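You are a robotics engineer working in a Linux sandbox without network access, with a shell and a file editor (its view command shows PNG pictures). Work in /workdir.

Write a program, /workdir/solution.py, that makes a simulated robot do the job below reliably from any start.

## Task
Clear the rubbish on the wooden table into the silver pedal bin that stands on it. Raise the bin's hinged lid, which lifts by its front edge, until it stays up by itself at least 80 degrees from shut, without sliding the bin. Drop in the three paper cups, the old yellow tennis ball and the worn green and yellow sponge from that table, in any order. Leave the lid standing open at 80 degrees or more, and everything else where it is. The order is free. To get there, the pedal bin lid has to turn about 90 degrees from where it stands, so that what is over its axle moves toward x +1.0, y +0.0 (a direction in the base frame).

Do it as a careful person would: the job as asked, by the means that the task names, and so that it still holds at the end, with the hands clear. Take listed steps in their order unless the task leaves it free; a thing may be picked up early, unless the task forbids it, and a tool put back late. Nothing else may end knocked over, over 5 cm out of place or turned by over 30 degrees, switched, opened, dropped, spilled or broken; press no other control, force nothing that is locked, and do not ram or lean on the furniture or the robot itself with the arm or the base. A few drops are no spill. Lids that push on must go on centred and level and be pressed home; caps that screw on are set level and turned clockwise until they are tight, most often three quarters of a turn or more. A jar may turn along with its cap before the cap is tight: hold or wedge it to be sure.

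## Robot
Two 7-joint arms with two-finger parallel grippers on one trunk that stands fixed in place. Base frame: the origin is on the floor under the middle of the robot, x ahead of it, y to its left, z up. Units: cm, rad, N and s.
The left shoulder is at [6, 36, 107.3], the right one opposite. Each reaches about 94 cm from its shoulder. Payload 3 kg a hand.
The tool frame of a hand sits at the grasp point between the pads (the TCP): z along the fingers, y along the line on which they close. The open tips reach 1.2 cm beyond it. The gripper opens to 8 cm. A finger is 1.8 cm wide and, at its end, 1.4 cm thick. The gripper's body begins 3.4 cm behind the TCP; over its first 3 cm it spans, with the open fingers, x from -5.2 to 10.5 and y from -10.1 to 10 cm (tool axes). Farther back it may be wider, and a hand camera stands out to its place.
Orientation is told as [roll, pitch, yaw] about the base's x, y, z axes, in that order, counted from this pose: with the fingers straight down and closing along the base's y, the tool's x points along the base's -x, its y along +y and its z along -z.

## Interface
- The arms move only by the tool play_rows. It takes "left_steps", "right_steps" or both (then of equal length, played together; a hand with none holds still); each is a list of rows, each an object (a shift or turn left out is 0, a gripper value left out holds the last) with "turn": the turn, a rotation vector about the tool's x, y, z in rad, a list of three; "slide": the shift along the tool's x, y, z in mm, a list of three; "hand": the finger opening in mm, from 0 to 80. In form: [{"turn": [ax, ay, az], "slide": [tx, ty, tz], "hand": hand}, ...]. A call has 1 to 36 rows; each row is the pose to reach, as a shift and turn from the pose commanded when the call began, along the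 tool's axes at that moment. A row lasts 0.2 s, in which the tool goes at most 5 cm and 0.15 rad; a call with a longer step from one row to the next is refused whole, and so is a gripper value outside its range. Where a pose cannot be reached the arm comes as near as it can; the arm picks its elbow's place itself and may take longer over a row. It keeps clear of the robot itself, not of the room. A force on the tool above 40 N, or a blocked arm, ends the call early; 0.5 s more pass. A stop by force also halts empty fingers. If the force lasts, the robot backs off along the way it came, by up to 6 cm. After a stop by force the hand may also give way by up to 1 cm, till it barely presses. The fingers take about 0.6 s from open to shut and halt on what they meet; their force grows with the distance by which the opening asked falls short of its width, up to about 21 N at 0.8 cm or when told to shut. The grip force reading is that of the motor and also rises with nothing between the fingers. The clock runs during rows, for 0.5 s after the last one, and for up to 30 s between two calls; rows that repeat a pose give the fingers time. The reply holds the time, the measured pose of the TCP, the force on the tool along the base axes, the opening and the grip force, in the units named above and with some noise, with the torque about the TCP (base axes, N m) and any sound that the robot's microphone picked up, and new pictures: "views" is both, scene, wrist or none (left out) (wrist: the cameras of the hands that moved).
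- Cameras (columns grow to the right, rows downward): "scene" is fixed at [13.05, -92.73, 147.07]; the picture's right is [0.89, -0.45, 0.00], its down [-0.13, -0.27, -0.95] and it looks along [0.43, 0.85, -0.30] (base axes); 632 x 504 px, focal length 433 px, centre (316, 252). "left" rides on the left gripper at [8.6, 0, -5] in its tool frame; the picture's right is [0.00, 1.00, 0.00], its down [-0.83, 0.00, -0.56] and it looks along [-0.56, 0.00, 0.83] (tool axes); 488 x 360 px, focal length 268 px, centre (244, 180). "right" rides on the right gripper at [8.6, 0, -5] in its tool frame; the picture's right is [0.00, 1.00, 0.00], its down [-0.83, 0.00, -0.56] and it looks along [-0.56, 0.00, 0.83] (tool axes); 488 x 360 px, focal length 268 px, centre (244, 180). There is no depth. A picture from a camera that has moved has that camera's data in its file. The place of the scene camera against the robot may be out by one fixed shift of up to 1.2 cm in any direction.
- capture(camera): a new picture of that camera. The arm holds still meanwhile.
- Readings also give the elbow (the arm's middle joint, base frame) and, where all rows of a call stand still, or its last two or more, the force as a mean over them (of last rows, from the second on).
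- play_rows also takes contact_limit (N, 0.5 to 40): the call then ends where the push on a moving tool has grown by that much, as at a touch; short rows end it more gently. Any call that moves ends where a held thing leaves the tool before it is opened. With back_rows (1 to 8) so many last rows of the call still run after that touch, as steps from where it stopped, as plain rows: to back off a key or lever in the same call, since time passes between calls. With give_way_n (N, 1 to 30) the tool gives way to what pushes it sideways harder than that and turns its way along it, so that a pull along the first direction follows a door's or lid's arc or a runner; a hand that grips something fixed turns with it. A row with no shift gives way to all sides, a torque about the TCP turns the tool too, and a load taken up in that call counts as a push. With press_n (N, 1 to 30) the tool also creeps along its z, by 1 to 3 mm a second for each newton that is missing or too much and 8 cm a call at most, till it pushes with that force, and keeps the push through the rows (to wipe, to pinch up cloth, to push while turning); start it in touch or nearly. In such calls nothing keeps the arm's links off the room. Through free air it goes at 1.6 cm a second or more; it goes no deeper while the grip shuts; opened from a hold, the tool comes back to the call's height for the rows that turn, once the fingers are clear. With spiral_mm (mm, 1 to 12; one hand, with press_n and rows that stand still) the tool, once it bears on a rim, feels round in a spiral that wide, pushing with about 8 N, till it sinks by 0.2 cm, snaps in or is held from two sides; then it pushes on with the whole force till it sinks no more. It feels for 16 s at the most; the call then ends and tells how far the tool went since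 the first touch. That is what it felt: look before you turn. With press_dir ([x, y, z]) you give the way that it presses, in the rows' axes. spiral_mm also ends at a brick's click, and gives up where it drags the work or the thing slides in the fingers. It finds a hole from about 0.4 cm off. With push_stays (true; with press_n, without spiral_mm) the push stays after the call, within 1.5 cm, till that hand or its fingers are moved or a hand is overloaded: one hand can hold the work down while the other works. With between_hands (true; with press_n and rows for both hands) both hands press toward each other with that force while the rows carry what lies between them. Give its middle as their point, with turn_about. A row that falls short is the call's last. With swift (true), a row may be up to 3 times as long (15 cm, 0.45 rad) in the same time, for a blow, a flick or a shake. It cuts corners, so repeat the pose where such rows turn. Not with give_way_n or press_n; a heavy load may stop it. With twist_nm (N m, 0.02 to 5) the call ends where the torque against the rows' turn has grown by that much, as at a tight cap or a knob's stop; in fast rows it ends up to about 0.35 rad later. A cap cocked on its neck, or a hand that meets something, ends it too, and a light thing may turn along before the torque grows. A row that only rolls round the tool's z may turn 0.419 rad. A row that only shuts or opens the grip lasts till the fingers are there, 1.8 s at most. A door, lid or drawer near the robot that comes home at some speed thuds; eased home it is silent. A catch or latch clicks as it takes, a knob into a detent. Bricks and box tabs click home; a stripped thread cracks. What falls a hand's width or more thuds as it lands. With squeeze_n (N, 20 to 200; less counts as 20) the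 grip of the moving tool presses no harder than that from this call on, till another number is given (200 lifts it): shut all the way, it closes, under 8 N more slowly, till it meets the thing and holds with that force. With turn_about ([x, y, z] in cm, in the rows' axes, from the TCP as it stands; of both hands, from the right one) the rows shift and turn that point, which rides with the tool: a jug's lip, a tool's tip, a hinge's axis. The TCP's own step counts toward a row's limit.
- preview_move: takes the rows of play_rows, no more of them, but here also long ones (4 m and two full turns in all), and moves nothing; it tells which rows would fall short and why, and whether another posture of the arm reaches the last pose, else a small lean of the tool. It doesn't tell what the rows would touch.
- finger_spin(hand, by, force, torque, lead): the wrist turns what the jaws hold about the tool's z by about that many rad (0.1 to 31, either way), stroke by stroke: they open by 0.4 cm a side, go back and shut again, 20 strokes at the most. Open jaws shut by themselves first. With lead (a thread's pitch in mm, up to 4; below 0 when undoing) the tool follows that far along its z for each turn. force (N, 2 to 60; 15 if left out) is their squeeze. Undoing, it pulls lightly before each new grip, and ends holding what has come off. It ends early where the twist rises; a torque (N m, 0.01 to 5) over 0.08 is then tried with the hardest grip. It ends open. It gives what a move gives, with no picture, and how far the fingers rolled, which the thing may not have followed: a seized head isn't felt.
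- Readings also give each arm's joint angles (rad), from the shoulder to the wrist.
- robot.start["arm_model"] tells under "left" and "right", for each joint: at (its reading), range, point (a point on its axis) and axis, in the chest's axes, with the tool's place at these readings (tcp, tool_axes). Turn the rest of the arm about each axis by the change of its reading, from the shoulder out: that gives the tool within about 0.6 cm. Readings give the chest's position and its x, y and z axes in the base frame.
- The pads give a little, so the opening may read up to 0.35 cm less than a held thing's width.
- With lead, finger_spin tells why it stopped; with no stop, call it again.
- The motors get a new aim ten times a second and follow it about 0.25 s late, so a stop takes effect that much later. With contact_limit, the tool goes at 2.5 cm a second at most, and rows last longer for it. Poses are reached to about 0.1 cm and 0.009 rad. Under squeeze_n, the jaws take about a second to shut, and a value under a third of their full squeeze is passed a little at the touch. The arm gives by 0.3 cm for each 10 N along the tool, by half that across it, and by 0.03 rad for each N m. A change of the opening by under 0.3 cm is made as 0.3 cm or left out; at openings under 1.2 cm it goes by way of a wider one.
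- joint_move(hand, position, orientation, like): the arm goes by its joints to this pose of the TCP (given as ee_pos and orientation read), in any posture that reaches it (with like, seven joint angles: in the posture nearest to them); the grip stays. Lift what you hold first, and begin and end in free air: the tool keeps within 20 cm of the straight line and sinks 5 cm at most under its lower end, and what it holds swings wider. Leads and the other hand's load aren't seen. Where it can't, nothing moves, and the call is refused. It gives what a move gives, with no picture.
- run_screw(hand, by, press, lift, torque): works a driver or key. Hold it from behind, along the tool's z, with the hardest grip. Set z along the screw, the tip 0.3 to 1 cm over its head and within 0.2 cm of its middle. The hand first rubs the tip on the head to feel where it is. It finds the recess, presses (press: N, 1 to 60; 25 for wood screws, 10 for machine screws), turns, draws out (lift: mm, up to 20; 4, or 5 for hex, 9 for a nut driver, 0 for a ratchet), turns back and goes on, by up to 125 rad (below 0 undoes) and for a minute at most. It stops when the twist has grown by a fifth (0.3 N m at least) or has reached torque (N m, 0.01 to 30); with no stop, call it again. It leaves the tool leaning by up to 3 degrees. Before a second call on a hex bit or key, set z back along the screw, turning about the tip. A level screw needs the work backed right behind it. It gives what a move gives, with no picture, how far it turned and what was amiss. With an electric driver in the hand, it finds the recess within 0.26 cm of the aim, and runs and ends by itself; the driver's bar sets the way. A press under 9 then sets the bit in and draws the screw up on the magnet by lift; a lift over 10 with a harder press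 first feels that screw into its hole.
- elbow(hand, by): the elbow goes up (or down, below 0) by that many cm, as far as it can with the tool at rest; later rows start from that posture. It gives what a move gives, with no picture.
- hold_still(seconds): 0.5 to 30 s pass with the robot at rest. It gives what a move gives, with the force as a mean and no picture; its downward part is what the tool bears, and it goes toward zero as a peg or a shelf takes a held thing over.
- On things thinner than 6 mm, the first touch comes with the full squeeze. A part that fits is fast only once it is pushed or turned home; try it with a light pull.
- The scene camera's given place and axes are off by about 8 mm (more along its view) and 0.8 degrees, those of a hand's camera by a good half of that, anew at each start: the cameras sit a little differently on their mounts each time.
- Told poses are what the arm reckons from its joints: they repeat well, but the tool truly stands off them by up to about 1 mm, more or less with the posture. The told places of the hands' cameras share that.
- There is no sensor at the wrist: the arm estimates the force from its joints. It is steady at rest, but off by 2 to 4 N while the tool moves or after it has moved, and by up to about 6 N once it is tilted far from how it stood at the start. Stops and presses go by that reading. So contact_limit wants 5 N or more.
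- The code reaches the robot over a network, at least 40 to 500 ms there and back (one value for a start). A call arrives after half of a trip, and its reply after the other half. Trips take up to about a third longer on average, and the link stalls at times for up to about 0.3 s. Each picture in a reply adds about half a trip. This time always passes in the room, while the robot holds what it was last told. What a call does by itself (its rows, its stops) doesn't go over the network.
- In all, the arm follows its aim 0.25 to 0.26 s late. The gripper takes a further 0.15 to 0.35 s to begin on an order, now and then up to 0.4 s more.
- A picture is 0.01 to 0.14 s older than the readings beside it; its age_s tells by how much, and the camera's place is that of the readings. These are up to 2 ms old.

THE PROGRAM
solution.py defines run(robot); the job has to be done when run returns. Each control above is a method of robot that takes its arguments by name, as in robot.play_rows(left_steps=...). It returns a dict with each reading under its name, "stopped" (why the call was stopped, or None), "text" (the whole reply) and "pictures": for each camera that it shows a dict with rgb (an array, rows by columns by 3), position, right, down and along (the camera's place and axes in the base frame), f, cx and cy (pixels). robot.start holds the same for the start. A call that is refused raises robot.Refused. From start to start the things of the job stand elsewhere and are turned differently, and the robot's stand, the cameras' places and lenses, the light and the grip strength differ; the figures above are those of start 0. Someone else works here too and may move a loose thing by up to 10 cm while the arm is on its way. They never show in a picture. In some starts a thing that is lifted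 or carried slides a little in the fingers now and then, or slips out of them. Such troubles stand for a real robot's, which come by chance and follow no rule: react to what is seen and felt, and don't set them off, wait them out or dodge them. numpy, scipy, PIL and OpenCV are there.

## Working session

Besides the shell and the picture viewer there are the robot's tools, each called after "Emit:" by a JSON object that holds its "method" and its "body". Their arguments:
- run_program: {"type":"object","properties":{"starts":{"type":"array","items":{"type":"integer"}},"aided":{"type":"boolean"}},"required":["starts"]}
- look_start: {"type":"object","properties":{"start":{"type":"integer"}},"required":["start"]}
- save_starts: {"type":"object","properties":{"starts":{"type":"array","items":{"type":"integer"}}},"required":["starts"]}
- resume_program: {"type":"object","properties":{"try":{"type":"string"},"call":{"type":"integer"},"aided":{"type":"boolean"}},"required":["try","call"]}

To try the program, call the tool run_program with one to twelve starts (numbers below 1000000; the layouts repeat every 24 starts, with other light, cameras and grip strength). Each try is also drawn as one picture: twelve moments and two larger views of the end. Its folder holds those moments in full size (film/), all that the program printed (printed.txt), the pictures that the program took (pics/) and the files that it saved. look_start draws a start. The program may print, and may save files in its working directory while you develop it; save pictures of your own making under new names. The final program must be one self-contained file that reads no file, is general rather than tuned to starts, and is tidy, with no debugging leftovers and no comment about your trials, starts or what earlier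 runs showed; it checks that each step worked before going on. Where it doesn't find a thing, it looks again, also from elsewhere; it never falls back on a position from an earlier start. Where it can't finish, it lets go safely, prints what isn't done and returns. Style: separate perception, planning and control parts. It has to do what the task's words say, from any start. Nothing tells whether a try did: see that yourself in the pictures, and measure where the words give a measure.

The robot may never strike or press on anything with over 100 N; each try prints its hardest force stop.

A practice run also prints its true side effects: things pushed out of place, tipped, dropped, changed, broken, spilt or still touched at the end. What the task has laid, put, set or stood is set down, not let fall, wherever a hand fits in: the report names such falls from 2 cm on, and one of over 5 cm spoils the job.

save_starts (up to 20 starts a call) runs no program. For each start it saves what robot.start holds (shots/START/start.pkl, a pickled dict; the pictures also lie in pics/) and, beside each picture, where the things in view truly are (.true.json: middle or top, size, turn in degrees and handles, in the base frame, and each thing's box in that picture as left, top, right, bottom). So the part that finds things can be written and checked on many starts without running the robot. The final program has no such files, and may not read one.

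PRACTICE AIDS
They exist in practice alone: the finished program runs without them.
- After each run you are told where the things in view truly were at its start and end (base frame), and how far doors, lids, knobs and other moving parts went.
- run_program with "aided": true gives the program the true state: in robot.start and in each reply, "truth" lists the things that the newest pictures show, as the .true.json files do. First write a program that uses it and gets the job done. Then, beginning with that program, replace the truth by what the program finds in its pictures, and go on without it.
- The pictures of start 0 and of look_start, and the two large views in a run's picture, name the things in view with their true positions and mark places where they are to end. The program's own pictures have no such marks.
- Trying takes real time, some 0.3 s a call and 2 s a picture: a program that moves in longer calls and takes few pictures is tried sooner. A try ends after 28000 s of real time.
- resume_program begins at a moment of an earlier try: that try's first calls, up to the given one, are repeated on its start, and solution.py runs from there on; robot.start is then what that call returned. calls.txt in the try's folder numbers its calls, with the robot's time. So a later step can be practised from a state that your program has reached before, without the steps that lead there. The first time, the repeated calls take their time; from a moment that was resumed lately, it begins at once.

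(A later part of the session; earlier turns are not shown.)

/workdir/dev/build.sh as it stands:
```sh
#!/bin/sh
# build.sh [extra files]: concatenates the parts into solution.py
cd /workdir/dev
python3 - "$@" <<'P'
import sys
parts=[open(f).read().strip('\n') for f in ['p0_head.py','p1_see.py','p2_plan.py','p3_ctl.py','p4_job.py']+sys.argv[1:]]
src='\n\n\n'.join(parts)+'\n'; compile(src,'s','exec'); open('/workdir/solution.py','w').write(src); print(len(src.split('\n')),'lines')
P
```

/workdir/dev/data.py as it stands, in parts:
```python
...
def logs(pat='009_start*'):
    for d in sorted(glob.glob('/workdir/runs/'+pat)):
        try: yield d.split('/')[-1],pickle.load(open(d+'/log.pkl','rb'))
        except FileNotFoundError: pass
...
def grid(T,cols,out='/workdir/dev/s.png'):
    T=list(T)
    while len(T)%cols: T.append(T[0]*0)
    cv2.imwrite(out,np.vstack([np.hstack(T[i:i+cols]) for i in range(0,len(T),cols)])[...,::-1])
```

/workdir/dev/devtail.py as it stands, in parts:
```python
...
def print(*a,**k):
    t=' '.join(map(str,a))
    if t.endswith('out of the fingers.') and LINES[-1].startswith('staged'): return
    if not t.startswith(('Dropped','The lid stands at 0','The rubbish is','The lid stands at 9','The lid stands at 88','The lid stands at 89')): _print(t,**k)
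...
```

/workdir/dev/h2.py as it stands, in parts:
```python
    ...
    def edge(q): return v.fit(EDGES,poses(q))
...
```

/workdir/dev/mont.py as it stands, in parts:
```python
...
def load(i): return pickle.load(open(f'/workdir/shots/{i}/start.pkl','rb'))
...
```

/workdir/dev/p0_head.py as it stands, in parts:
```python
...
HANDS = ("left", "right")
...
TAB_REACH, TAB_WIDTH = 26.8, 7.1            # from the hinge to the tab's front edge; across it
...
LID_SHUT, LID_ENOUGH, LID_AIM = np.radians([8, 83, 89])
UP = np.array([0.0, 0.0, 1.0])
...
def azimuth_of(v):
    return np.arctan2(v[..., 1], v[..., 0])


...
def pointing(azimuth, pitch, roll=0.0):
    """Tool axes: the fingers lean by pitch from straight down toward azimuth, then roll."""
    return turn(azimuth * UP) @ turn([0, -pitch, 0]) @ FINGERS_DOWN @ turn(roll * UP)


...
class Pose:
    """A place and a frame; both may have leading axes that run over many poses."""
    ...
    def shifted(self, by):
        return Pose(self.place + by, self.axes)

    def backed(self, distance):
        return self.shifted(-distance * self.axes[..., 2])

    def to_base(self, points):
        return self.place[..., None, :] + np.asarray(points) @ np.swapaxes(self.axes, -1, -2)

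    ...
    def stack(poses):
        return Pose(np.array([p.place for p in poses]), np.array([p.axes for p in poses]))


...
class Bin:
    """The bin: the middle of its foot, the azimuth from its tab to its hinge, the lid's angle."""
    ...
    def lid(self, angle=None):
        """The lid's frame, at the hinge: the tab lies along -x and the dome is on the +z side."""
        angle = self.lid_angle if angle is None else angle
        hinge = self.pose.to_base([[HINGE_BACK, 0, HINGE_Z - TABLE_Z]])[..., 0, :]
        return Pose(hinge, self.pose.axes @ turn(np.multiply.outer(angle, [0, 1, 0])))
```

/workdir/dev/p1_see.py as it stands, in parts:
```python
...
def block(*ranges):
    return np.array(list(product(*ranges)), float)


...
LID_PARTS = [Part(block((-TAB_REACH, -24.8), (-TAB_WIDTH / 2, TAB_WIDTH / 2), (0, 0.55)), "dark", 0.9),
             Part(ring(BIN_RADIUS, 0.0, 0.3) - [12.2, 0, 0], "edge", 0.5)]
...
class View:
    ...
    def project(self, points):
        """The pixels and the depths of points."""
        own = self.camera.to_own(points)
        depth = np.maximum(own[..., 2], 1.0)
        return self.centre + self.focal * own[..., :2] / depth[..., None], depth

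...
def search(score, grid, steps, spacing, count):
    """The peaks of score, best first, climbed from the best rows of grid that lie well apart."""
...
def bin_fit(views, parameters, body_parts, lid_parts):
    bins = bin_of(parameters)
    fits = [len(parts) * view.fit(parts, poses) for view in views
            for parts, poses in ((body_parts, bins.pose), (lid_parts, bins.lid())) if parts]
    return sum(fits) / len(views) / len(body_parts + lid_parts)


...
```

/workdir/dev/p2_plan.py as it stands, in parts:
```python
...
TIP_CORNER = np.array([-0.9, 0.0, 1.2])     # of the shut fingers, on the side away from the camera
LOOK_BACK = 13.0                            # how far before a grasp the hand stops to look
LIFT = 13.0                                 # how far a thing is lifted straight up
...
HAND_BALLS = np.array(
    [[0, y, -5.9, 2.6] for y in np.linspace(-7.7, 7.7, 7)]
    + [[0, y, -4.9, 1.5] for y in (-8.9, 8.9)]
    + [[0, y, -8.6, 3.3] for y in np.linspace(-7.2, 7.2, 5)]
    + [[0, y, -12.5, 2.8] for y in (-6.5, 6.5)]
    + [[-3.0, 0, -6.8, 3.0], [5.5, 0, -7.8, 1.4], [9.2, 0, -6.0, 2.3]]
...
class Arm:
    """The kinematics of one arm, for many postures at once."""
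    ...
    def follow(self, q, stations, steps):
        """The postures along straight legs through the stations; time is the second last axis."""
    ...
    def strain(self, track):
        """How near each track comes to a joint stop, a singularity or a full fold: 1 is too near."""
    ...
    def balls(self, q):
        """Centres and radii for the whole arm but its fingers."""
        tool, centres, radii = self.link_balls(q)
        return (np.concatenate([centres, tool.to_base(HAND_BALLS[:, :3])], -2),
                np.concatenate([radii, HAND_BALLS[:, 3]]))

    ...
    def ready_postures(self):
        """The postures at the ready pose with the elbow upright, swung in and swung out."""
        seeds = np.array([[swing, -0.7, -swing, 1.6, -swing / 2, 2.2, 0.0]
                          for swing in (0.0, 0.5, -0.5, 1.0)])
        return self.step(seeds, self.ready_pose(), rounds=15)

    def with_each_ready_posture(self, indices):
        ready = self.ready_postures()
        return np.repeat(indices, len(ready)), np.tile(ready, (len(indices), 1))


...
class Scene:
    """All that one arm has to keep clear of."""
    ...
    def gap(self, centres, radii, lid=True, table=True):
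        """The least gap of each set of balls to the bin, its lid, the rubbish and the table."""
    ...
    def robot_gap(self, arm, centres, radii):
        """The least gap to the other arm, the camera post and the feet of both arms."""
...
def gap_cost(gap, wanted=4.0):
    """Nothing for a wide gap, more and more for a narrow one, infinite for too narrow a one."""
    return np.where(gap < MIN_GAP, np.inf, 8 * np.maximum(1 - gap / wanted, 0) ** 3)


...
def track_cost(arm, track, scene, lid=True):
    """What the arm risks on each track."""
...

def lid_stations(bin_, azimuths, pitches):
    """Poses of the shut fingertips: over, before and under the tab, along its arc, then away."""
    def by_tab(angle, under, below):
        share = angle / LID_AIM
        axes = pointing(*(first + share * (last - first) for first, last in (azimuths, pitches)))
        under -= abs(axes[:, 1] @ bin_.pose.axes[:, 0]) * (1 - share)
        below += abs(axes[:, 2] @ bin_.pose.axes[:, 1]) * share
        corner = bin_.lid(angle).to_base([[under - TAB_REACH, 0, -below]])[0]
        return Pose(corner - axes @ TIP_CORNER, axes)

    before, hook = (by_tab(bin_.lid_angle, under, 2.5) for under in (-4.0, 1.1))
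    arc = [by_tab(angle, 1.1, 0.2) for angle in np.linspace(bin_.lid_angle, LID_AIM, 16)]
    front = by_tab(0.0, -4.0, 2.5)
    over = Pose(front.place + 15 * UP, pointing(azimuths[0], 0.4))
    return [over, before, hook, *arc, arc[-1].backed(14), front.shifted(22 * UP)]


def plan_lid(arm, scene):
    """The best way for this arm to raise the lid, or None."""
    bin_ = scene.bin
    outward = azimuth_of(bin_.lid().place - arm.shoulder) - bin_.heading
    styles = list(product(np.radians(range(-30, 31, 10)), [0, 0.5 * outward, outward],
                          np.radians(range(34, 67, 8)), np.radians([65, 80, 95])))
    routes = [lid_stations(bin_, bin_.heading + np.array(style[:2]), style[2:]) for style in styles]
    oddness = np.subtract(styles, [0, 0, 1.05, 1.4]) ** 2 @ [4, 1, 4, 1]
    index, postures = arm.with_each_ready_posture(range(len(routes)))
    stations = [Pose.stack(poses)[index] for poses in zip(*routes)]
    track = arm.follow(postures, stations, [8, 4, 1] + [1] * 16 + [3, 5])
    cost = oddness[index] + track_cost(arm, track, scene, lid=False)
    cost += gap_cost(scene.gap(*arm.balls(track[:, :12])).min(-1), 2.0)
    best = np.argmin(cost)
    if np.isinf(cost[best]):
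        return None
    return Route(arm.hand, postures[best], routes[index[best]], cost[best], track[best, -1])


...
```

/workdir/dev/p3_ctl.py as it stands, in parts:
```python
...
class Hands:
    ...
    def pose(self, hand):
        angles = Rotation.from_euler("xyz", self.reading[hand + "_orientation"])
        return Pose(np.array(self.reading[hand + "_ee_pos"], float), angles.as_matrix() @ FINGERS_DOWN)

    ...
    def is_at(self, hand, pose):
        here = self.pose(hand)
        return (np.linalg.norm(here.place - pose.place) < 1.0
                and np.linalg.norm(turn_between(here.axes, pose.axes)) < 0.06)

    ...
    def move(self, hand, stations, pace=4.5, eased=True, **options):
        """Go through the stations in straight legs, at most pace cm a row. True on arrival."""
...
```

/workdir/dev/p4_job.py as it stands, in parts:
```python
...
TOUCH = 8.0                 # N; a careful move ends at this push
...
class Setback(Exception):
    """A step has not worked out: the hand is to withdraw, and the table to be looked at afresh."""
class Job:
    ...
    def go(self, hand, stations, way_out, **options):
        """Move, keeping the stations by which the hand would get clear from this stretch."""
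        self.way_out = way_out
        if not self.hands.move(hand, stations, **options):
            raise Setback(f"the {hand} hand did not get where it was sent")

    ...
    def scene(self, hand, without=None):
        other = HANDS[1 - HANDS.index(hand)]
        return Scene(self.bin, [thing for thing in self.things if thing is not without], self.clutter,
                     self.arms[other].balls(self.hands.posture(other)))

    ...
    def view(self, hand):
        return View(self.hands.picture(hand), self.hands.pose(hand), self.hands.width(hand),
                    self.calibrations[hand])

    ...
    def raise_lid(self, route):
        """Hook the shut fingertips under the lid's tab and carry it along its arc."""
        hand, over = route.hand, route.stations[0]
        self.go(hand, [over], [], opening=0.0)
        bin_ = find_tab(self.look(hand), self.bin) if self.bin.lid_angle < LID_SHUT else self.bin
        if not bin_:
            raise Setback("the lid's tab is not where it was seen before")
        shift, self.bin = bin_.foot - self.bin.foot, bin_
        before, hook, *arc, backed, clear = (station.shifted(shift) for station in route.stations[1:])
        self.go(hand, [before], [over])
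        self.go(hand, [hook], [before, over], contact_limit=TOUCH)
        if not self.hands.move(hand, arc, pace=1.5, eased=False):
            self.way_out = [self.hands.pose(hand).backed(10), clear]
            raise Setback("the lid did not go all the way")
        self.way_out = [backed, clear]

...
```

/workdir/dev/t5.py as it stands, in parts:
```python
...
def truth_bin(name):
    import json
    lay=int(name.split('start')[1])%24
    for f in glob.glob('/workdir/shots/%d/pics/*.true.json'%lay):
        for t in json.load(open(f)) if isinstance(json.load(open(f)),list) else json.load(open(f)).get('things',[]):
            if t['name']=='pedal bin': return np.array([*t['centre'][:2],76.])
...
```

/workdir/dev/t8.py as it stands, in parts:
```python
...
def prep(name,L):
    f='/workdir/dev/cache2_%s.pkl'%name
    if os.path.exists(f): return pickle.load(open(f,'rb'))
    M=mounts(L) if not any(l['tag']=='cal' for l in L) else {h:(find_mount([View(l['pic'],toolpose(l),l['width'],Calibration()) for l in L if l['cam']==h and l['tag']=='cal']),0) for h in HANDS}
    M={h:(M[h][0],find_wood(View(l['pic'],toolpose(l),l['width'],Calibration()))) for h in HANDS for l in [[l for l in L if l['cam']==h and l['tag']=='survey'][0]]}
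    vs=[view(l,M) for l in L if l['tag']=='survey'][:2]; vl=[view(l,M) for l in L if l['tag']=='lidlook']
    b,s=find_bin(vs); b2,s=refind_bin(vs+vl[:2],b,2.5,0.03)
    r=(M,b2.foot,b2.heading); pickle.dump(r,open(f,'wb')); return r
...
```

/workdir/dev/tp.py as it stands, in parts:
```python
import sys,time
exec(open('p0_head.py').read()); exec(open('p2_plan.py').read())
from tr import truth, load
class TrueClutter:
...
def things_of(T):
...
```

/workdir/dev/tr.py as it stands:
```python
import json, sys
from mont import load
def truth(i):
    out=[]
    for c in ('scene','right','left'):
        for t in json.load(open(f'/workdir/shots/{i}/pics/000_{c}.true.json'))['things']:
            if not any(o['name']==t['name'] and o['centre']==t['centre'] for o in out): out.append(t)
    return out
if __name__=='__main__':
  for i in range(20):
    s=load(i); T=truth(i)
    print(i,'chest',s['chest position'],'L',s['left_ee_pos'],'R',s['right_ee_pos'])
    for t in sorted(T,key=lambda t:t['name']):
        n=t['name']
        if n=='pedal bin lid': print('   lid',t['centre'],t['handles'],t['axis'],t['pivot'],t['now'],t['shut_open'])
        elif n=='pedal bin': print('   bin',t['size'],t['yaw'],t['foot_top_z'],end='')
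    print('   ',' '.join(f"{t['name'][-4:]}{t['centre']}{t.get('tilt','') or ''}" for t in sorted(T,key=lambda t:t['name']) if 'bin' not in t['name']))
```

Emit:
{"method": "run_program", "body": {"starts": [44], "aided": true}}

```text
start 44: the program ran to its end; ended at 130 s after 94 calls; force stops 0; side effects: none; picture: runs/049_start44/film.png
truly, at the start (base frame, cm): pedal bin lid middle [59.9, -25.0, 112.3], turned to -0.0 degrees (shut 0.0, open 94.0); paper cup middle [45.3, -44.9, 81.6], turned 72.0 degrees; pedal bin middle [60.0, -25.0, 93.2], turned -90.0 degrees; paper cup middle [69.4, 3.6, 81.6], turned -13.0 degrees; paper cup middle [64.5, -53.5, 81.6], turned 92.0 degrees; tennis ball middle [85.8, -3.3, 79.3], turned -149.0 degrees; sponge middle [36.1, 9.4, 77.6]
truly, at the end (base frame, cm): pedal bin lid middle [59.9, -25.0, 112.3], turned to -0.0 degrees (shut 0.0, open 94.0); paper cup middle [45.3, -44.9, 81.6], turned 72.0 degrees; pedal bin middle [60.1, -25.0, 93.2], turned -90.0 degrees; paper cup middle [69.4, 3.6, 81.6], turned -13.0 degrees; paper cup middle [64.5, -53.5, 81.6], turned 92.0 degrees; tennis ball middle [85.8, -3.3, 79.3], turned -149.0 degrees; sponge middle [36.1, 9.4, 77.6]
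truly, parts that move: pedal bin lid turns from 0 (shut) to 94 (open) degrees: -0 at the start, -0 to 5.2 on the way, -0 at the end; pedal turns from 0 (shut) to 6 (open) degrees: -0 at the start, -0 to -0 on the way, -0 at the end; table box left latch turns from 0 (shut) to 150 (open) degrees: 148 at the start, 148 to 148 on the way, 148 at the end
0 34 True True [ 45.41 -25.02 111.24] [60.0, -25.0, 93.2] 3.8:-0.0 F[1. 2.] 3.2:-0.0 F[1. 2.] 2.6:-0.0 F[0. 2.] 2.0:-0.0 F[1. 2.] 1.4:0.8 F[-1.  0.] 0.8:2.3 F[-2.  1.] 0.2:3.6 F[-4.  1.]
   after (-0.0, [60.0, -25.0, 93.2])
-20 34 True True [ 45.12 -24.54 111.14] [60.0, -25.0, 93.2] 3.8:-0.0 F[-0.  4.] 3.2:-0.0 F[1. 2.] 2.6:0.2 F[-0.  1.] 2.0:1.7 F[-1.  2.] 1.4:2.8 F[-2.  1.] 0.8:4.0 F[-0.  1.] 0.2:5.2 F[-2.  2.]
   after (-0.0, [60.0, -25.0, 93.2])
-20 42 True True [ 45.04 -24.46 111.05] [60.0, -25.0, 93.2] 3.8:-0.0 F[-0.  2.] 3.2:-0.0 F[-1.  2.] 2.6:-0.0 F[-1.  2.] 2.0:-0.0 F[-1.  3.] 1.4:0.5 F[-4.  1.] 0.8:1.7 F[-3.  2.] 0.2:3.1 F[-4.  2.]
   after (-0.0, [60.0, -25.0, 93.2])
0 42 True True [ 45.29 -24.99 110.96] [60.1, -25.0, 93.2] 3.8:-0.0 F[1. 2.] 3.2:-0.0 F[1. 2.] 2.6:-0.0 F[1. 2.] 2.0:-0.0 F[0. 2.] 1.4:-0.0 F[0. 2.] 0.8:0.8 F[0. 2.] 0.2:2.0 F[-1.  2.]
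   after (-0.0, [60.1, -25.0, 93.2])
```

```bash
cd /workdir/dev; python3 - <<'E'
s=open('p2_plan.py').read()
old=s[s.index('def lid_stations('):s.index('def plan_lid(')]
new='''def lid_stations(bin_, azimuths, pitches):
    """Poses of the shut fingertips: over, before and under the tab, along its arc, then away."""
    skew = abs(np.sin(azimuths[0] - bin_.heading))

    def by_tab(angle, under, below):
        share = angle / LID_AIM
        axes = pointing(*(first + share * (last - first) for first, last in (azimuths, pitches)))
        under -= skew * (1 - share)
        below += abs(axes[:, 2] @ bin_.pose.axes[:, 1]) * share
        corner = bin_.lid(angle).to_base([[under - TAB_REACH, 0, -below]])[0]
        return Pose(corner - axes @ TIP_CORNER, axes)

    # Steep or skew fingers have to come in lower for their backs to pass under the tab's edge.
    depth = max(2.5, 1.1 + (HOOK + 2 * skew) / np.tan(pitches[0]))
    before, hook = (by_tab(bin_.lid_angle, under, depth) for under in (-4.0, HOOK))
    arc = [by_tab(angle, HOOK, 0.2) for angle in np.linspace(bin_.lid_angle, LID_AIM, 16)]
    front = by_tab(0.0, -4.0, 2.5)
    over = Pose(front.place + 15 * UP, pointing(azimuths[0], 0.4))
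    return [over, before, hook, *arc, arc[-1].backed(14), front.shifted(22 * UP)]


'''
s=s.replace(old,new)
s=s.replace('''LOOK_BACK = 13.0 ''','''HOOK = 1.1                                  # how far that corner goes under the lid's tab
LOOK_BACK = 13.0 ''')
s=s.replace("arm.balls(track[:, :12])","arm.balls(track[:, :13])")
open('p2_plan.py','w').write(s)
s=open('p4_job.py').read()
old='''        self.go(hand, [hook], [before, over], contact_limit=TOUCH)
'''
new='''        self.way_out = [before, over]
        self.hands.move(hand, [hook], contact_limit=TOUCH)
        if not self.hands.is_at(hand, hook):
            raise Setback("the fingers did not get under the lid's tab")
'''
assert old in s; open('p4_job.py','w').write(s.replace(old,new))
E
cat > l5.py <<'E'
import tp
from tp import *
np.set_printoptions(precision=2,suppress=True,linewidth=170)
s=load(20); arms={h:Arm(h,s) for h in HANDS}
oth={h:arms[o].balls(arms[o].ready_postures()[0]) for h,o in (HANDS,HANDS[::-1])}
def work(p):
    b=Bin(np.array([*p,76.]),0.); out=[]
    for h in HANDS:
        sc=Scene(b,[],TrueClutter(b.foot),oth[h]); r=plan_lid(arms[h],sc)
        if r:
            hk=r.stations[2]; z=hk.axes[:,2]; e=r.stations[18].axes[:,2]
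            out.append('%s c%.1f az%.0f>%.0f p%.0f>%.0f z%.1f hookgap %.1f'%(h[0],r.cost,np.degrees(azimuth_of(z)),np.degrees(azimuth_of(e)),np.degrees(np.arccos(-z[2])),np.degrees(np.arccos(-e[2])),hk.place[2],sc.gap(hk.to_base(HAND_BALLS[:,:3]),HAND_BALLS[:,3])))
    return '%s '%(p,)+' | '.join(out)
if __name__=='__main__':
    from multiprocessing import Pool
    for r in Pool(2).imap(work,[(x,y) for x in (60,65,70,75) for y in (-30,-25,-20,-15,-5,0)]+[(59.5,-25.3),(60.5,-24.7),(55,-25),(80,-25),(80,0)]): print(r)
E
time python3 l5.py
```

```text
(60, -30) 
(60, -25) r c5.6 az0>5 p34>80 z108.7 hookgap 0.9
(60, -20) l c2.2 az-20>-20 p50>80 z108.4 hookgap 1.6 | r c3.1 az-30>0 p58>80 z108.3 hookgap 1.6
(60, -15) l c0.9 az0>0 p42>80 z108.7 hookgap 1.8 | r c1.8 az-20>0 p50>80 z108.4 hookgap 1.6
(60, -5) l c0.6 az-10>0 p50>80 z108.5 hookgap 2.0 | r c0.7 az0>0 p50>80 z108.5 hookgap 2.3
(60, 0) l c0.5 az0>0 p50>80 z108.5 hookgap 2.3 | r c0.5 az0>0 p50>80 z108.5 hookgap 2.3
(65, -30) r c4.0 az0>0 p34>80 z108.7 hookgap 0.9
(65, -25) r c2.8 az-10>0 p42>65 z108.5 hookgap 1.6
(65, -20) l c3.0 az-20>-38 p58>80 z108.3 hookgap 2.0 | r c1.8 az-10>0 p42>80 z108.5 hookgap 1.6
(65, -15) l c1.0 az0>-18 p50>80 z108.5 hookgap 2.3 | r c1.1 az-10>0 p50>80 z108.5 hookgap 2.0
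(65, -5) l c0.7 az0>0 p42>80 z108.7 hookgap 1.8 | r c0.5 az0>0 p50>80 z108.5 hookgap 2.3
(65, 0) l c0.6 az0>0 p50>80 z108.5 hookgap 2.3 | r c0.6 az0>0 p50>80 z108.5 hookgap 2.3
(70, -30) r c1.6 az0>0 p42>80 z108.7 hookgap 1.8
(70, -25) r c1.1 az0>0 p50>80 z108.5 hookgap 2.3
(70, -20) r c0.9 az-10>0 p50>80 z108.5 hookgap 2.0
(70, -15) r c0.7 az-10>0 p50>80 z108.5 hookgap 2.0
(70, -5) l c0.7 az-10>-14 p50>80 z108.5 hookgap 2.0 | r c0.5 az0>0 p50>80 z108.5 hookgap 2.3
(70, 0) l c0.6 az0>0 p50>80 z108.5 hookgap 2.3 | r c0.6 az0>0 p50>80 z108.5 hookgap 2.3
(75, -30) r c1.0 az0>0 p42>65 z108.7 hookgap 1.8
(75, -25) r c0.9 az0>0 p42>80 z108.7 hookgap 1.8
(75, -20) r c0.7 az-10>0 p50>80 z108.5 hookgap 2.0
(75, -15) r c0.7 az-10>0 p50>80 z108.5 hookgap 2.0
(75, -5) l c2.6 az0>-27 p50>80 z108.5 hookgap 2.3 | r c0.6 az0>10 p50>80 z108.5 hookgap 2.3
(75, 0) l c1.1 az-10>-24 p50>80 z108.5 hookgap 2.0 | r c1.1 az10>24 p50>80 z108.5 hookgap 2.0
(59.5, -25.3) r c7.1 az-30>0 p42>65 z107.8 hookgap 0.6
(60.5, -24.7) r c5.1 az-10>0 p34>65 z108.1 hookgap 0.8
(55, -25) l c8.0 az-30>0 p58>95 z108.3 hookgap 1.6
(80, -25) r c0.8 az0>0 p42>80 z108.7 hookgap 1.8
(80, 0) l c2.6 az0>-23 p50>80 z108.5 hookgap 2.3 | r c2.6 az0>23 p50>80 z108.5 hookgap 2.3
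real	1m49.462s
user	3m6.388s
sys	0m23.794s
```

```bash
cd /workdir/dev; cat > l6.py <<'E'
import tp
from tp import *
np.set_printoptions(precision=2,suppress=True,linewidth=170)
T=truth(20); things=things_of(T)
def work(k):
    rng=np.random.default_rng(k); s=load(20); arms={h:Arm(h,s) for h in HANDS}
    oth={h:arms[o].balls(arms[o].ready_postures()[0]) for h,o in (HANDS,HANDS[::-1])}
    p=np.array([60,-25.])+rng.uniform(-1.2,1.2,2); hd=rng.uniform(-3,3)
    bin_=Bin(np.array([*p,76.]),np.radians(hd)); out=[]
    for h in HANDS[1:]:
        arm=arms[h]; scene=Scene(bin_,things,TrueClutter(bin_.foot),oth[h])
        outward = azimuth_of(bin_.lid().place - arm.shoulder) - bin_.heading
        styles = list(product(np.radians(range(-30, 31, 10)), [0, 0.5 * outward, outward], np.radians(range(34, 67, 8)), np.radians([65, 80, 95])))
        routes = [lid_stations(bin_, bin_.heading + np.array(style[:2]), style[2:]) for style in styles]
        index, postures = arm.with_each_ready_posture(range(len(routes)))
        stations = [Pose.stack(poses)[index] for poses in zip(*routes)]
        track = arm.follow(postures, stations, [8, 4, 1] + [1] * 16 + [3, 5])
        odd=(np.subtract(styles, [0, 0, 1.05, 1.4]) ** 2 @ [4, 1, 4, 1])[index]
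        c,r=arm.balls(track); st=arm.strain(track); rg=scene.robot_gap(arm,c,r); hg=scene.gap(c[:,:13],r).min(-1); g=scene.gap(c,r,False).min(-1)
        cost = odd+track_cost(arm, track, scene, lid=False)+gap_cost(hg, 2.0)
        i=cost.argmin()
        out.append('%s hd%.1f n%d best %s sw%.1f c%.1f strain%.2f robot%.1f@%d hook%.1f gap%.1f'%(p,hd,np.isfinite(cost).sum(),np.degrees(styles[index[i]]).round(),postures[i][0],cost[i],st[i],rg[i].min(),rg[i].argmin(),hg[i],g[i]))
    return ' '.join(out)
if __name__=='__main__':
    from multiprocessing import Pool
    for r in Pool(2).imap(work,range(20)): print(r)
E
time python3 l6.py
```

```text
[ 60.33 -25.55] hd-2.8 n49 best [-30.   0.  50.  80.] sw0.5 c4.8 strain0.93 robot2.2@11 hook1.2 gap3.0
[ 60.03 -23.92] hd-2.1 n65 best [-30.   0.  50.  80.] sw0.5 c4.1 strain0.90 robot2.8@11 hook1.2 gap3.0
[ 59.43 -25.48] hd1.9 n5 best [-30.   0.  42.  80.] sw0.7 c11.6 strain0.98 robot0.6@11 hook0.6 gap2.5
[ 59.01 -25.63] hd1.8 n0 best [-30.   0.  34.  65.] sw0.0 cinf strain1.00 robot4.8@36 hook-0.1 gap1.8
[ 61.06 -24.97] hd2.9 n25 best [ 0.  3. 34. 80.] sw-0.5 c4.7 strain0.98 robot2.7@8 hook0.9 gap3.5
[ 60.73 -24.26] hd0.1 n48 best [-10.   0.  34.  80.] sw0.5 c4.9 strain0.97 robot3.2@11 hook0.8 gap3.1
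[ 60.09 -25.38] hd-0.8 n23 best [ 0.  5. 34. 80.] sw-0.5 c5.8 strain0.99 robot1.8@17 hook0.9 gap3.5
[ 60.3  -24.05] hd1.7 n23 best [ 0.  4. 34. 80.] sw-0.5 c5.1 strain0.98 robot2.3@7 hook0.9 gap3.5
[ 59.58 -23.83] hd-1.1 n39 best [-30.   0.  50.  65.] sw0.5 c4.7 strain0.95 robot2.2@11 hook1.2 gap3.0
[ 60.89 -25.51] hd0.6 n29 best [ 0.  4. 34. 80.] sw-0.5 c5.1 strain0.98 robot2.3@8 hook0.9 gap3.5
[ 61.09 -25.7 ] hd2.0 n24 best [ 0.  4. 34. 80.] sw-0.5 c4.8 strain0.99 robot2.6@8 hook0.9 gap3.5
[ 59.11 -25.  ] hd0.6 n8 best [-30.   0.  42.  65.] sw0.5 c7.4 strain1.00 robot2.4@11 hook0.6 gap2.5
[ 59.4  -23.93] hd-1.9 n50 best [-30.   0.  50.  80.] sw0.5 c4.4 strain0.94 robot2.5@11 hook1.2 gap3.0
[ 60.88 -24.15] hd1.9 n39 best [ 0.  4. 34. 80.] sw-0.5 c4.9 strain0.96 robot2.4@7 hook0.9 gap3.5
[ 60.79 -25.33] hd1.2 n17 best [ 0.  4. 34. 80.] sw-0.5 c5.0 strain0.99 robot2.4@8 hook0.9 gap3.5
[ 60.46 -24.24] hd-0.9 n61 best [-30.   0.  50.  80.] sw0.5 c4.7 strain0.93 robot2.2@11 hook1.2 gap3.0
[ 60.16 -25.17] hd-2.4 n49 best [-30.   0.  50.  80.] sw0.5 c4.7 strain0.94 robot2.2@11 hook1.2 gap3.0
[ 60.83 -25.81] hd0.3 n29 best [ 0.  4. 34. 80.] sw-0.5 c5.1 strain0.99 robot2.3@8 hook0.9 gap3.5
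[ 59.76 -24.48] hd-1.3 n35 best [-30.   0.  50.  65.] sw0.5 c5.1 strain0.96 robot2.0@11 hook1.2 gap3.0
[ 59.81 -23.98] hd-1.4 n45 best [-30.   0.  50.  80.] sw0.5 c4.6 strain0.94 robot2.3@11 hook1.2 gap3.0
real	1m10.931s
user	2m0.012s
sys	0m16.457s
```

```bash
cd /workdir/dev; sed -i 's/for under in (-4.0, HOOK))/for under in (-2.0, HOOK))/' p2_plan.py; time python3 l6.py
```

```text
[ 60.33 -25.55] hd-2.8 n104 best [-20.   0.  42.  80.] sw0.5 c3.8 strain0.90 robot2.9@11 hook1.1 gap3.4
[ 60.03 -23.92] hd-2.1 n116 best [-20.   0.  42.  80.] sw0.5 c3.6 strain0.88 robot3.4@11 hook1.1 gap3.4
[ 59.43 -25.48] hd1.9 n34 best [ 0.  4. 34. 80.] sw-0.5 c4.9 strain0.96 robot2.4@7 hook0.9 gap3.5
[ 59.01 -25.63] hd1.8 n23 best [ 0.  4. 34. 80.] sw-0.5 c5.0 strain0.98 robot2.3@7 hook0.9 gap3.5
[ 61.06 -24.97] hd2.9 n82 best [ 0.  0. 34. 65.] sw0.5 c4.3 strain0.94 robot3.5@11 hook0.9 gap3.5
[ 60.73 -24.26] hd0.1 n102 best [-20.   0.  42.  80.] sw0.5 c3.9 strain0.91 robot2.8@11 hook1.1 gap3.4
[ 60.09 -25.38] hd-0.8 n90 best [ 0.  0. 34. 65.] sw0.5 c4.4 strain0.97 robot3.3@11 hook0.9 gap3.5
[ 60.3  -24.05] hd1.7 n84 best [ 0.  0. 34. 65.] sw0.5 c4.3 strain0.95 robot3.5@11 hook0.9 gap3.5
[ 59.58 -23.83] hd-1.1 n100 best [-20.   0.  42.  80.] sw0.5 c3.9 strain0.93 robot2.9@11 hook1.1 gap3.4
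[ 60.89 -25.51] hd0.6 n85 best [ 0.  0. 34. 65.] sw0.5 c4.3 strain0.94 robot3.5@11 hook0.9 gap3.5
[ 61.09 -25.7 ] hd2.0 n77 best [ 0.  0. 34. 65.] sw0.5 c4.3 strain0.95 robot3.4@11 hook0.9 gap3.5
[ 59.11 -25.  ] hd0.6 n39 best [-10.   0.  34.  65.] sw0.5 c5.1 strain0.98 robot3.1@11 hook0.8 gap3.1
[ 59.4  -23.93] hd-1.9 n99 best [-30.   0.  50.  80.] sw0.5 c3.8 strain0.85 robot3.2@11 hook1.2 gap3.0
[ 60.88 -24.15] hd1.9 n97 best [-20.   0.  42.  65.] sw0.0 c4.0 strain1.00 robot5.4@11 hook1.1 gap3.4
[ 60.79 -25.33] hd1.2 n77 best [ 0.  0. 34. 65.] sw0.5 c4.3 strain0.95 robot3.4@11 hook0.9 gap3.5
[ 60.46 -24.24] hd-0.9 n116 best [-20.   0.  42.  80.] sw0.5 c3.7 strain0.90 robot3.0@11 hook1.1 gap3.4
[ 60.16 -25.17] hd-2.4 n99 best [-20.   0.  42.  80.] sw0.5 c3.8 strain0.91 robot2.9@11 hook1.1 gap3.4
[ 60.83 -25.81] hd0.3 n79 best [ 0.  0. 34. 65.] sw0.5 c4.3 strain0.95 robot3.4@11 hook0.9 gap3.5
[ 59.76 -24.48] hd-1.3 n96 best [-20.   0.  42.  65.] sw0.0 c4.0 strain0.99 robot4.9@12 hook1.1 gap3.4
[ 59.81 -23.98] hd-1.4 n99 best [-20.   0.  42.  80.] sw0.5 c3.8 strain0.91 robot3.0@11 hook1.1 gap3.4
real	1m3.644s
user	1m47.589s
sys	0m14.989s
```

```bash
cd /workdir/dev; ./build.sh devtail.py; python3 - <<'E'
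from tr import truth
print([(i,*[t['centre'][:2] for t in truth(i) if t['name']=='pedal bin']) for i in range(24)])
E
```

```text
1474 lines
[(0, [75.0, -10.0]), (1, [65.0, 10.0]), (2, [60.0, -15.0]), (3, [65.0, -5.0]), (4, [65.0, 5.0]), (5, [70.0, -5.0]), (6, [70.0, 10.0]), (7, [60.0, -5.0]), (8, [65.0, 0.0]), (9, [70.0, 5.0]), (10, [60.0, -5.0]), (11, [60.0, -5.0]), (12, [65.0, 0.0]), (13, [75.0, 5.0]), (14, [65.0, -10.0]), (15, [65.0, 0.0]), (16, [60.0, -5.0]), (17, [60.0, 10.0]), (18, [60.0, 15.0]), (19, [60.0, -5.0]), (20, [60.0, -25.0]), (21, [65.0, 0.0]), (22, [70.0, -5.0]), (23, [65.0, 0.0])]
```

Emit:
{"method": "run_program", "body": {"starts": [44,740,92,68,116,164,188,212], "aided": true}}

```text
start 44: the program ran to its end; ended at 408 s after 149 calls; force stops 0; side effects: none; picture: runs/050_start44/film.png
truly, at the start (base frame, cm): pedal bin lid middle [59.9, -25.0, 112.3], turned to -0.0 degrees (shut 0.0, open 94.0); paper cup middle [45.3, -44.9, 81.6], turned 72.0 degrees; pedal bin middle [60.0, -25.0, 93.2], turned -90.0 degrees; paper cup middle [69.4, 3.6, 81.6], turned -13.0 degrees; paper cup middle [64.5, -53.5, 81.6], turned 92.0 degrees; tennis ball middle [85.8, -3.3, 79.3], turned -149.0 degrees; sponge middle [36.1, 9.4, 77.6]
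truly, at the end (base frame, cm): pedal bin lid middle [73.6, -25.0, 123.5], turned to 88.6 degrees (shut 0.0, open 94.0); paper cup middle [60.9, -18.3, 84.1], turned 137.0 degrees; pedal bin middle [60.0, -25.0, 93.2], turned -90.0 degrees; tennis ball middle [67.0, -20.9, 81.7], turned 140.0 degrees
truly, parts that move: pedal bin lid turns from 0 (shut) to 94 (open) degrees: -0 at the start, -0 to 88.6 on the way, 88.6 at the end; pedal turns from 0 (shut) to 6 (open) degrees: -0 at the start, -0 to -0 on the way, -0 at the end; table box left latch turns from 0 (shut) to 150 (open) degrees: 148 at the start, 148 to 148 on the way, 148 at the end; table box carry handle turns from 0 (shut) to 92 (open) degrees: -0 at the start, -0 to -0 on the way, -0 at the end; table box right latch turns from 0 (shut) to 150 (open) degrees: 148 at the start, 148 to 148 on the way, 148 at the end

start 740: the program ran to its end; ended at 384 s after 147 calls; force stops 0; side effects: none; picture: runs/050_start740/film.png
truly, at the start (base frame, cm): pedal bin lid middle [59.9, -25.0, 112.3], turned to -0.0 degrees (shut 0.0, open 94.0); paper cup middle [45.3, -44.9, 81.6], turned 72.0 degrees; pedal bin middle [60.0, -25.0, 93.2], turned -90.0 degrees; paper cup middle [69.4, 3.6, 81.6], turned -13.0 degrees; paper cup middle [64.5, -53.5, 81.6], turned 92.0 degrees; tennis ball middle [85.8, -3.3, 79.3], turned -149.0 degrees; sponge middle [36.1, 9.4, 77.6]
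truly, at the end (base frame, cm): pedal bin lid middle [73.6, -25.0, 123.5], turned to 88.3 degrees (shut 0.0, open 94.0); paper cup middle [60.8, -18.8, 86.8], turned -166.0 degrees; pedal bin middle [60.0, -25.0, 93.2], turned -90.0 degrees; paper cup middle [63.2, -27.7, 85.2], turned -91.0 degrees; tennis ball middle [66.9, -20.7, 81.7], turned -141.0 degrees
truly, parts that move: pedal bin lid turns from 0 (shut) to 94 (open) degrees: -0 at the start, -0 to 88.3 on the way, 88.3 at the end; pedal turns from 0 (shut) to 6 (open) degrees: -0 at the start, -0 to -0 on the way, -0 at the end; table box left latch turns from 0 (shut) to 150 (open) degrees: 148 at the start, 148 to 148 on the way, 148 at the end; table box carry handle turns from 0 (shut) to 92 (open) degrees: -0 at the start, -0 to -0 on the way, -0 at the end; table box right latch turns from 0 (shut) to 150 (open) degrees: 148 at the start, 148 to 148 on the way, 148 at the end
   ball [86.  -3.4] up1.0 s0.69/0.91 d0.8 left c6.7 n128 tilt51 o8.0

start 92: the program ran to its end; ended at 437 s after 166 calls; force stops 0; side effects: none; picture: runs/050_start92/film.png
truly, at the start (base frame, cm): pedal bin lid middle [59.9, -25.0, 112.3], turned to -0.0 degrees (shut 0.0, open 94.0); paper cup middle [45.3, -44.9, 81.6], turned 72.0 degrees; pedal bin middle [60.0, -25.0, 93.2], turned -90.0 degrees; paper cup middle [69.4, 3.6, 81.6], turned -13.0 degrees; paper cup middle [64.5, -53.5, 81.6], turned 92.0 degrees; tennis ball middle [85.8, -3.3, 79.3], turned -149.0 degrees; sponge middle [36.1, 9.4, 77.6]
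truly, at the end (base frame, cm): pedal bin lid middle [73.5, -25.0, 123.5], turned to 88.2 degrees (shut 0.0, open 94.0); paper cup middle [61.6, -20.2, 86.6], turned 96.0 degrees; pedal bin middle [60.0, -25.0, 93.2], turned -90.0 degrees; paper cup middle [63.9, -27.9, 85.3], turned 79.0 degrees; tennis ball middle [60.7, -25.9, 91.1], turned -112.0 degrees
truly, parts that move: pedal bin lid turns from 0 (shut) to 94 (open) degrees: -0 at the start, -0 to 88.2 on the way, 88.2 at the end; pedal turns from 0 (shut) to 6 (open) degrees: -0 at the start, -0 to -0 on the way, -0 at the end; table box left latch turns from 0 (shut) to 150 (open) degrees: 148 at the start, 148 to 148 on the way, 148 at the end; table box carry handle turns from 0 (shut) to 92 (open) degrees: -0 at the start, -0 to -0 on the way, -0 at the end; table box right latch turns from 0 (shut) to 150 (open) degrees: 148 at the start, 148 to 148 on the way, 148 at the end
Setback: there is too little room at the ball.
   ball [85.5 -3.4] up1.0 s0.68/0.90 d0.3 right c7.7 n146 tilt31 o8.0

start 68: the program ran to its end; ended at 419 s after 148 calls; force stops 0; side effects: none; picture: runs/050_start68/film.png
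truly, at the start (base frame, cm): pedal bin lid middle [59.9, -25.0, 112.3], turned to -0.0 degrees (shut 0.0, open 94.0); paper cup middle [45.3, -44.9, 81.6], turned 72.0 degrees; pedal bin middle [60.0, -25.0, 93.2], turned -90.0 degrees; paper cup middle [69.4, 3.6, 81.6], turned -13.0 degrees; paper cup middle [64.5, -53.5, 81.6], turned 92.0 degrees; tennis ball middle [85.8, -3.3, 79.3], turned -149.0 degrees; sponge middle [36.1, 9.4, 77.6]
truly, at the end (base frame, cm): pedal bin lid middle [73.4, -25.0, 123.6], turned to 87.6 degrees (shut 0.0, open 94.0); paper cup middle [60.2, -19.8, 85.3], turned 116.0 degrees; pedal bin middle [60.0, -25.0, 93.2], turned -90.0 degrees; tennis ball middle [68.3, -25.0, 84.5], turned -26.0 degrees
truly, parts that move: pedal bin lid turns from 0 (shut) to 94 (open) degrees: -0 at the start, -0 to 87.6 on the way, 87.6 at the end; pedal turns from 0 (shut) to 6 (open) degrees: -0 at the start, -0 to -0 on the way, -0 at the end; table box left latch turns from 0 (shut) to 150 (open) degrees: 148 at the start, 148 to 148 on the way, 148 at the end; table box carry handle turns from 0 (shut) to 92 (open) degrees: -0 at the start, -0 to -0 on the way, -0 at the end
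The lid stands at 86 degrees.
   cup [ 64.4 -53.9] up1.0 s0.78/0.92 d1.1 right c9.2 n87 tilt21 o4.5
   ball [86.  -3.3] up1.0 s0.75/0.91 d0.6 left c6.9 n129 tilt51 o8.0
The lid stands at 86 degrees.

start 116: the program ran to its end; ended at 396 s after 149 calls; force stops 0; side effects: none; picture: runs/050_start116/film.png
truly, at the start (base frame, cm): pedal bin lid middle [59.9, -25.0, 112.3], turned to -0.0 degrees (shut 0.0, open 94.0); paper cup middle [45.3, -44.9, 81.6], turned 72.0 degrees; pedal bin middle [60.0, -25.0, 93.2], turned -90.0 degrees; paper cup middle [69.4, 3.6, 81.6], turned -13.0 degrees; paper cup middle [64.5, -53.5, 81.6], turned 92.0 degrees; tennis ball middle [85.8, -3.3, 79.3], turned -149.0 degrees; sponge middle [36.1, 9.4, 77.6]
truly, at the end (base frame, cm): pedal bin lid middle [73.6, -25.0, 123.5], turned to 88.7 degrees (shut 0.0, open 94.0); pedal bin middle [60.0, -25.0, 93.2], turned -90.0 degrees; paper cup middle [67.1, -22.1, 84.3], turned 10.0 degrees; tennis ball middle [67.2, -22.0, 82.6], turned -174.0 degrees
truly, parts that move: pedal bin lid turns from 0 (shut) to 94 (open) degrees: -0 at the start, -0 to 88.7 on the way, 88.7 at the end; pedal turns from 0 (shut) to 6 (open) degrees: -0 at the start, -0 to -0 on the way, -0 at the end; table box left latch turns from 0 (shut) to 150 (open) degrees: 148 at the start, 148 to 148 on the way, 148 at the end; table box carry handle turns from 0 (shut) to 92 (open) degrees: -0 at the start, -0 to -0 on the way, -0 at the end; table box right latch turns from 0 (shut) to 150 (open) degrees: 148 at the start, 148 to 148 on the way, 148 at the end

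start 164: the program ran to its end; ended at 152 s after 63 calls; force stops 0; side effects: none; picture: runs/050_start164/film.png
truly, at the start (base frame, cm): pedal bin lid middle [59.9, -25.0, 112.3], turned to -0.0 degrees (shut 0.0, open 94.0); paper cup middle [45.3, -44.9, 81.6], turned 72.0 degrees; pedal bin middle [60.0, -25.0, 93.2], turned -90.0 degrees; paper cup middle [69.4, 3.6, 81.6], turned -13.0 degrees; paper cup middle [64.5, -53.5, 81.6], turned 92.0 degrees; tennis ball middle [85.8, -3.3, 79.3], turned -149.0 degrees; sponge middle [36.1, 9.4, 77.6]
truly, at the end (base frame, cm): pedal bin lid middle [59.9, -25.0, 112.3], turned to -0.0 degrees (shut 0.0, open 94.0); paper cup middle [45.3, -44.9, 81.6], turned 72.0 degrees; pedal bin middle [60.0, -25.0, 93.2], turned -90.0 degrees; paper cup middle [69.4, 3.6, 81.6], turned -13.0 degrees; paper cup middle [64.5, -53.5, 81.6], turned 92.0 degrees; tennis ball middle [85.8, -3.3, 79.3], turned -149.0 degrees; sponge middle [36.1, 9.4, 77.6]
truly, parts that move: pedal bin lid turns from 0 (shut) to 94 (open) degrees: -0 at the start, -0 to -0 on the way, -0 at the end
Setback: the lid's tab is not where it was seen before.
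Setback: the lid's tab is not where it was seen before.
Setback: the lid's tab is not where it was seen before.
Setback: the lid's tab is not where it was seen before.
Not done: the lid could not be raised, so the rubbish is still on the table.

start 188: the program ran to its end; ended at 472 s after 175 calls; force stops 0; side effects: none; picture: runs/050_start188/film.png
truly, at the start (base frame, cm): pedal bin lid middle [59.9, -25.0, 112.3], turned to -0.0 degrees (shut 0.0, open 94.0); paper cup middle [45.3, -44.9, 81.6], turned 72.0 degrees; pedal bin middle [60.0, -25.0, 93.2], turned -90.0 degrees; paper cup middle [69.4, 3.6, 81.6], turned -13.0 degrees; paper cup middle [64.5, -53.5, 81.6], turned 92.0 degrees; tennis ball middle [85.8, -3.3, 79.3], turned -149.0 degrees; sponge middle [36.1, 9.4, 77.6]
truly, at the end (base frame, cm): pedal bin lid middle [73.4, -25.0, 123.6], turned to 87.7 degrees (shut 0.0, open 94.0); pedal bin middle [60.0, -25.0, 93.2], turned -90.0 degrees; paper cup middle [67.9, -25.2, 84.4], turned 27.0 degrees; paper cup middle [60.7, -19.0, 86.7], turned 54.0 degrees
truly, parts that move: pedal bin lid turns from 0 (shut) to 94 (open) degrees: -0 at the start, -0 to 87.7 on the way, 87.7 at the end; pedal turns from 0 (shut) to 6 (open) degrees: -0 at the start, -0 to -0 on the way, -0 at the end; table box left latch turns from 0 (shut) to 150 (open) degrees: 148 at the start, 148 to 148 on the way, 148 at the end; table box carry handle turns from 0 (shut) to 92 (open) degrees: -0 at the start, -0 to -0 on the way, -0 at the end; table box right latch turns from 0 (shut) to 150 (open) degrees: 148 at the start, 148 to 148 on the way, 148 at the end
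The lid stands at 86 degrees.
Setback: the cup is not where it was seen before.
The lid stands at 87 degrees.

start 212: the program ran to its end; ended at 408 s after 148 calls; force stops 0; side effects: none; picture: runs/050_start212/film.png
truly, at the start (base frame, cm): pedal bin lid middle [59.9, -25.0, 112.3], turned to -0.0 degrees (shut 0.0, open 94.0); paper cup middle [45.3, -44.9, 81.6], turned 72.0 degrees; pedal bin middle [60.0, -25.0, 93.2], turned -90.0 degrees; paper cup middle [69.4, 3.6, 81.6], turned -13.0 degrees; paper cup middle [64.5, -53.5, 81.6], turned 92.0 degrees; tennis ball middle [85.8, -3.3, 79.3], turned -149.0 degrees; sponge middle [36.1, 9.4, 77.6]
truly, at the end (base frame, cm): pedal bin lid middle [73.4, -25.0, 123.6], turned to 87.6 degrees (shut 0.0, open 94.0); paper cup middle [62.0, -19.4, 86.5], turned 157.0 degrees; pedal bin middle [60.0, -25.0, 93.2], turned -90.0 degrees; tennis ball middle [67.7, -22.0, 81.7], turned -63.0 degrees
truly, parts that move: pedal bin lid turns from 0 (shut) to 94 (open) degrees: -0 at the start, -0 to 87.6 on the way, 87.6 at the end; pedal turns from 0 (shut) to 6 (open) degrees: -0 at the start, -0 to -0 on the way, -0 at the end; table box left latch turns from 0 (shut) to 150 (open) degrees: 148 at the start, 148 to 148 on the way, 148 at the end; table box carry handle turns from 0 (shut) to 92 (open) degrees: -0 at the start, -0 to -0 on the way, -0 at the end
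The lid stands at 87 degrees.
   cup [ 64.4 -53.9] up1.0 s0.84/0.83 d0.2 right c7.6 n87 tilt30 o4.5
```

```bash
cd /workdir/dev; cat > l7.py <<'E'
from t8 import *
T=[]
for pat in sys.argv[1:]:
  for name,L in logs(pat):
    M,foot,hd=prep(name,L); b=Bin(foot,hd); tb=truth_bin(name)
    l=[l for l in L if l['tag']=='overtab'][0]; v=view(l,M)
    span = np.arange(-2.5, 2.6, 0.4)
    g = block(span, span, [0], [0]) + [*b.foot[:2], b.heading, 0]
    out=[]
    for col in ('plastic','dark'):
        tab = [replace(LID_PARTS[0], colour=col)]
        peaks, scores = search(lambda p: bin_fit([v], p, [], tab), g, [0.2, 0.2, 0, 0], 1, 3)
        out.append('%s %s %.2f'%(col,(peaks[0][:2]-tb[:2]),scores[0]))
    print(name,l['cam'],(b.foot-tb)[:2],*out,M[l['cam']][1])
    im=l['pic']['rgb'].copy(); P=v.project(Bin(tb,0.).lid().to_base(LID_PARTS[0].points))[0]; c=np.int32(P.mean(0))
    crop=lambda a:cv2.resize(a[c[1]-60:c[1]+60,c[0]-90:c[0]+90],None,fx=2.5,fy=2.5)
    T+=[cv2.resize(im,(450,300)),crop(im),crop(np.uint8(np.repeat(np.nan_to_num(v.maps['plastic'])[...,None],3,2)*255))]
grid(T[:12],3)
E
python3 l7.py 050_start164 050_start44 050_start92 050_start212
```

```text
050_start164 left [19.03 33.37] plastic [20.11 30.71] 0.23 dark [19.98 32.85] 0.32 [ 0.13 -0.25  4.75]Traceback (most recent call last):
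  File "/workdir/dev/l7.py", line 17, in <module>
    T+=[cv2.resize(im,(450,300)),crop(im),crop(np.uint8(np.repeat(np.nan_to_num(v.maps['plastic'])[...,None],3,2)*255))]
                                 ~~~~^^^^
  File "/workdir/dev/l7.py", line 16, in <lambda>
    crop=lambda a:cv2.resize(a[c[1]-60:c[1]+60,c[0]-90:c[0]+90],None,fx=2.5,fy=2.5)
                  ~~~~~~~~~~^^^^^^^^^^^^^^^^^^^^^^^^^^^^^^^^^^^^^^^^^^^^^^^^^^^^^^^
cv2.error: OpenCV(4.12.0) /io/opencv/modules/imgproc/src/resize.cpp:4208: error: (-215:Assertion failed) !ssize.empty() in function 'resize'
```

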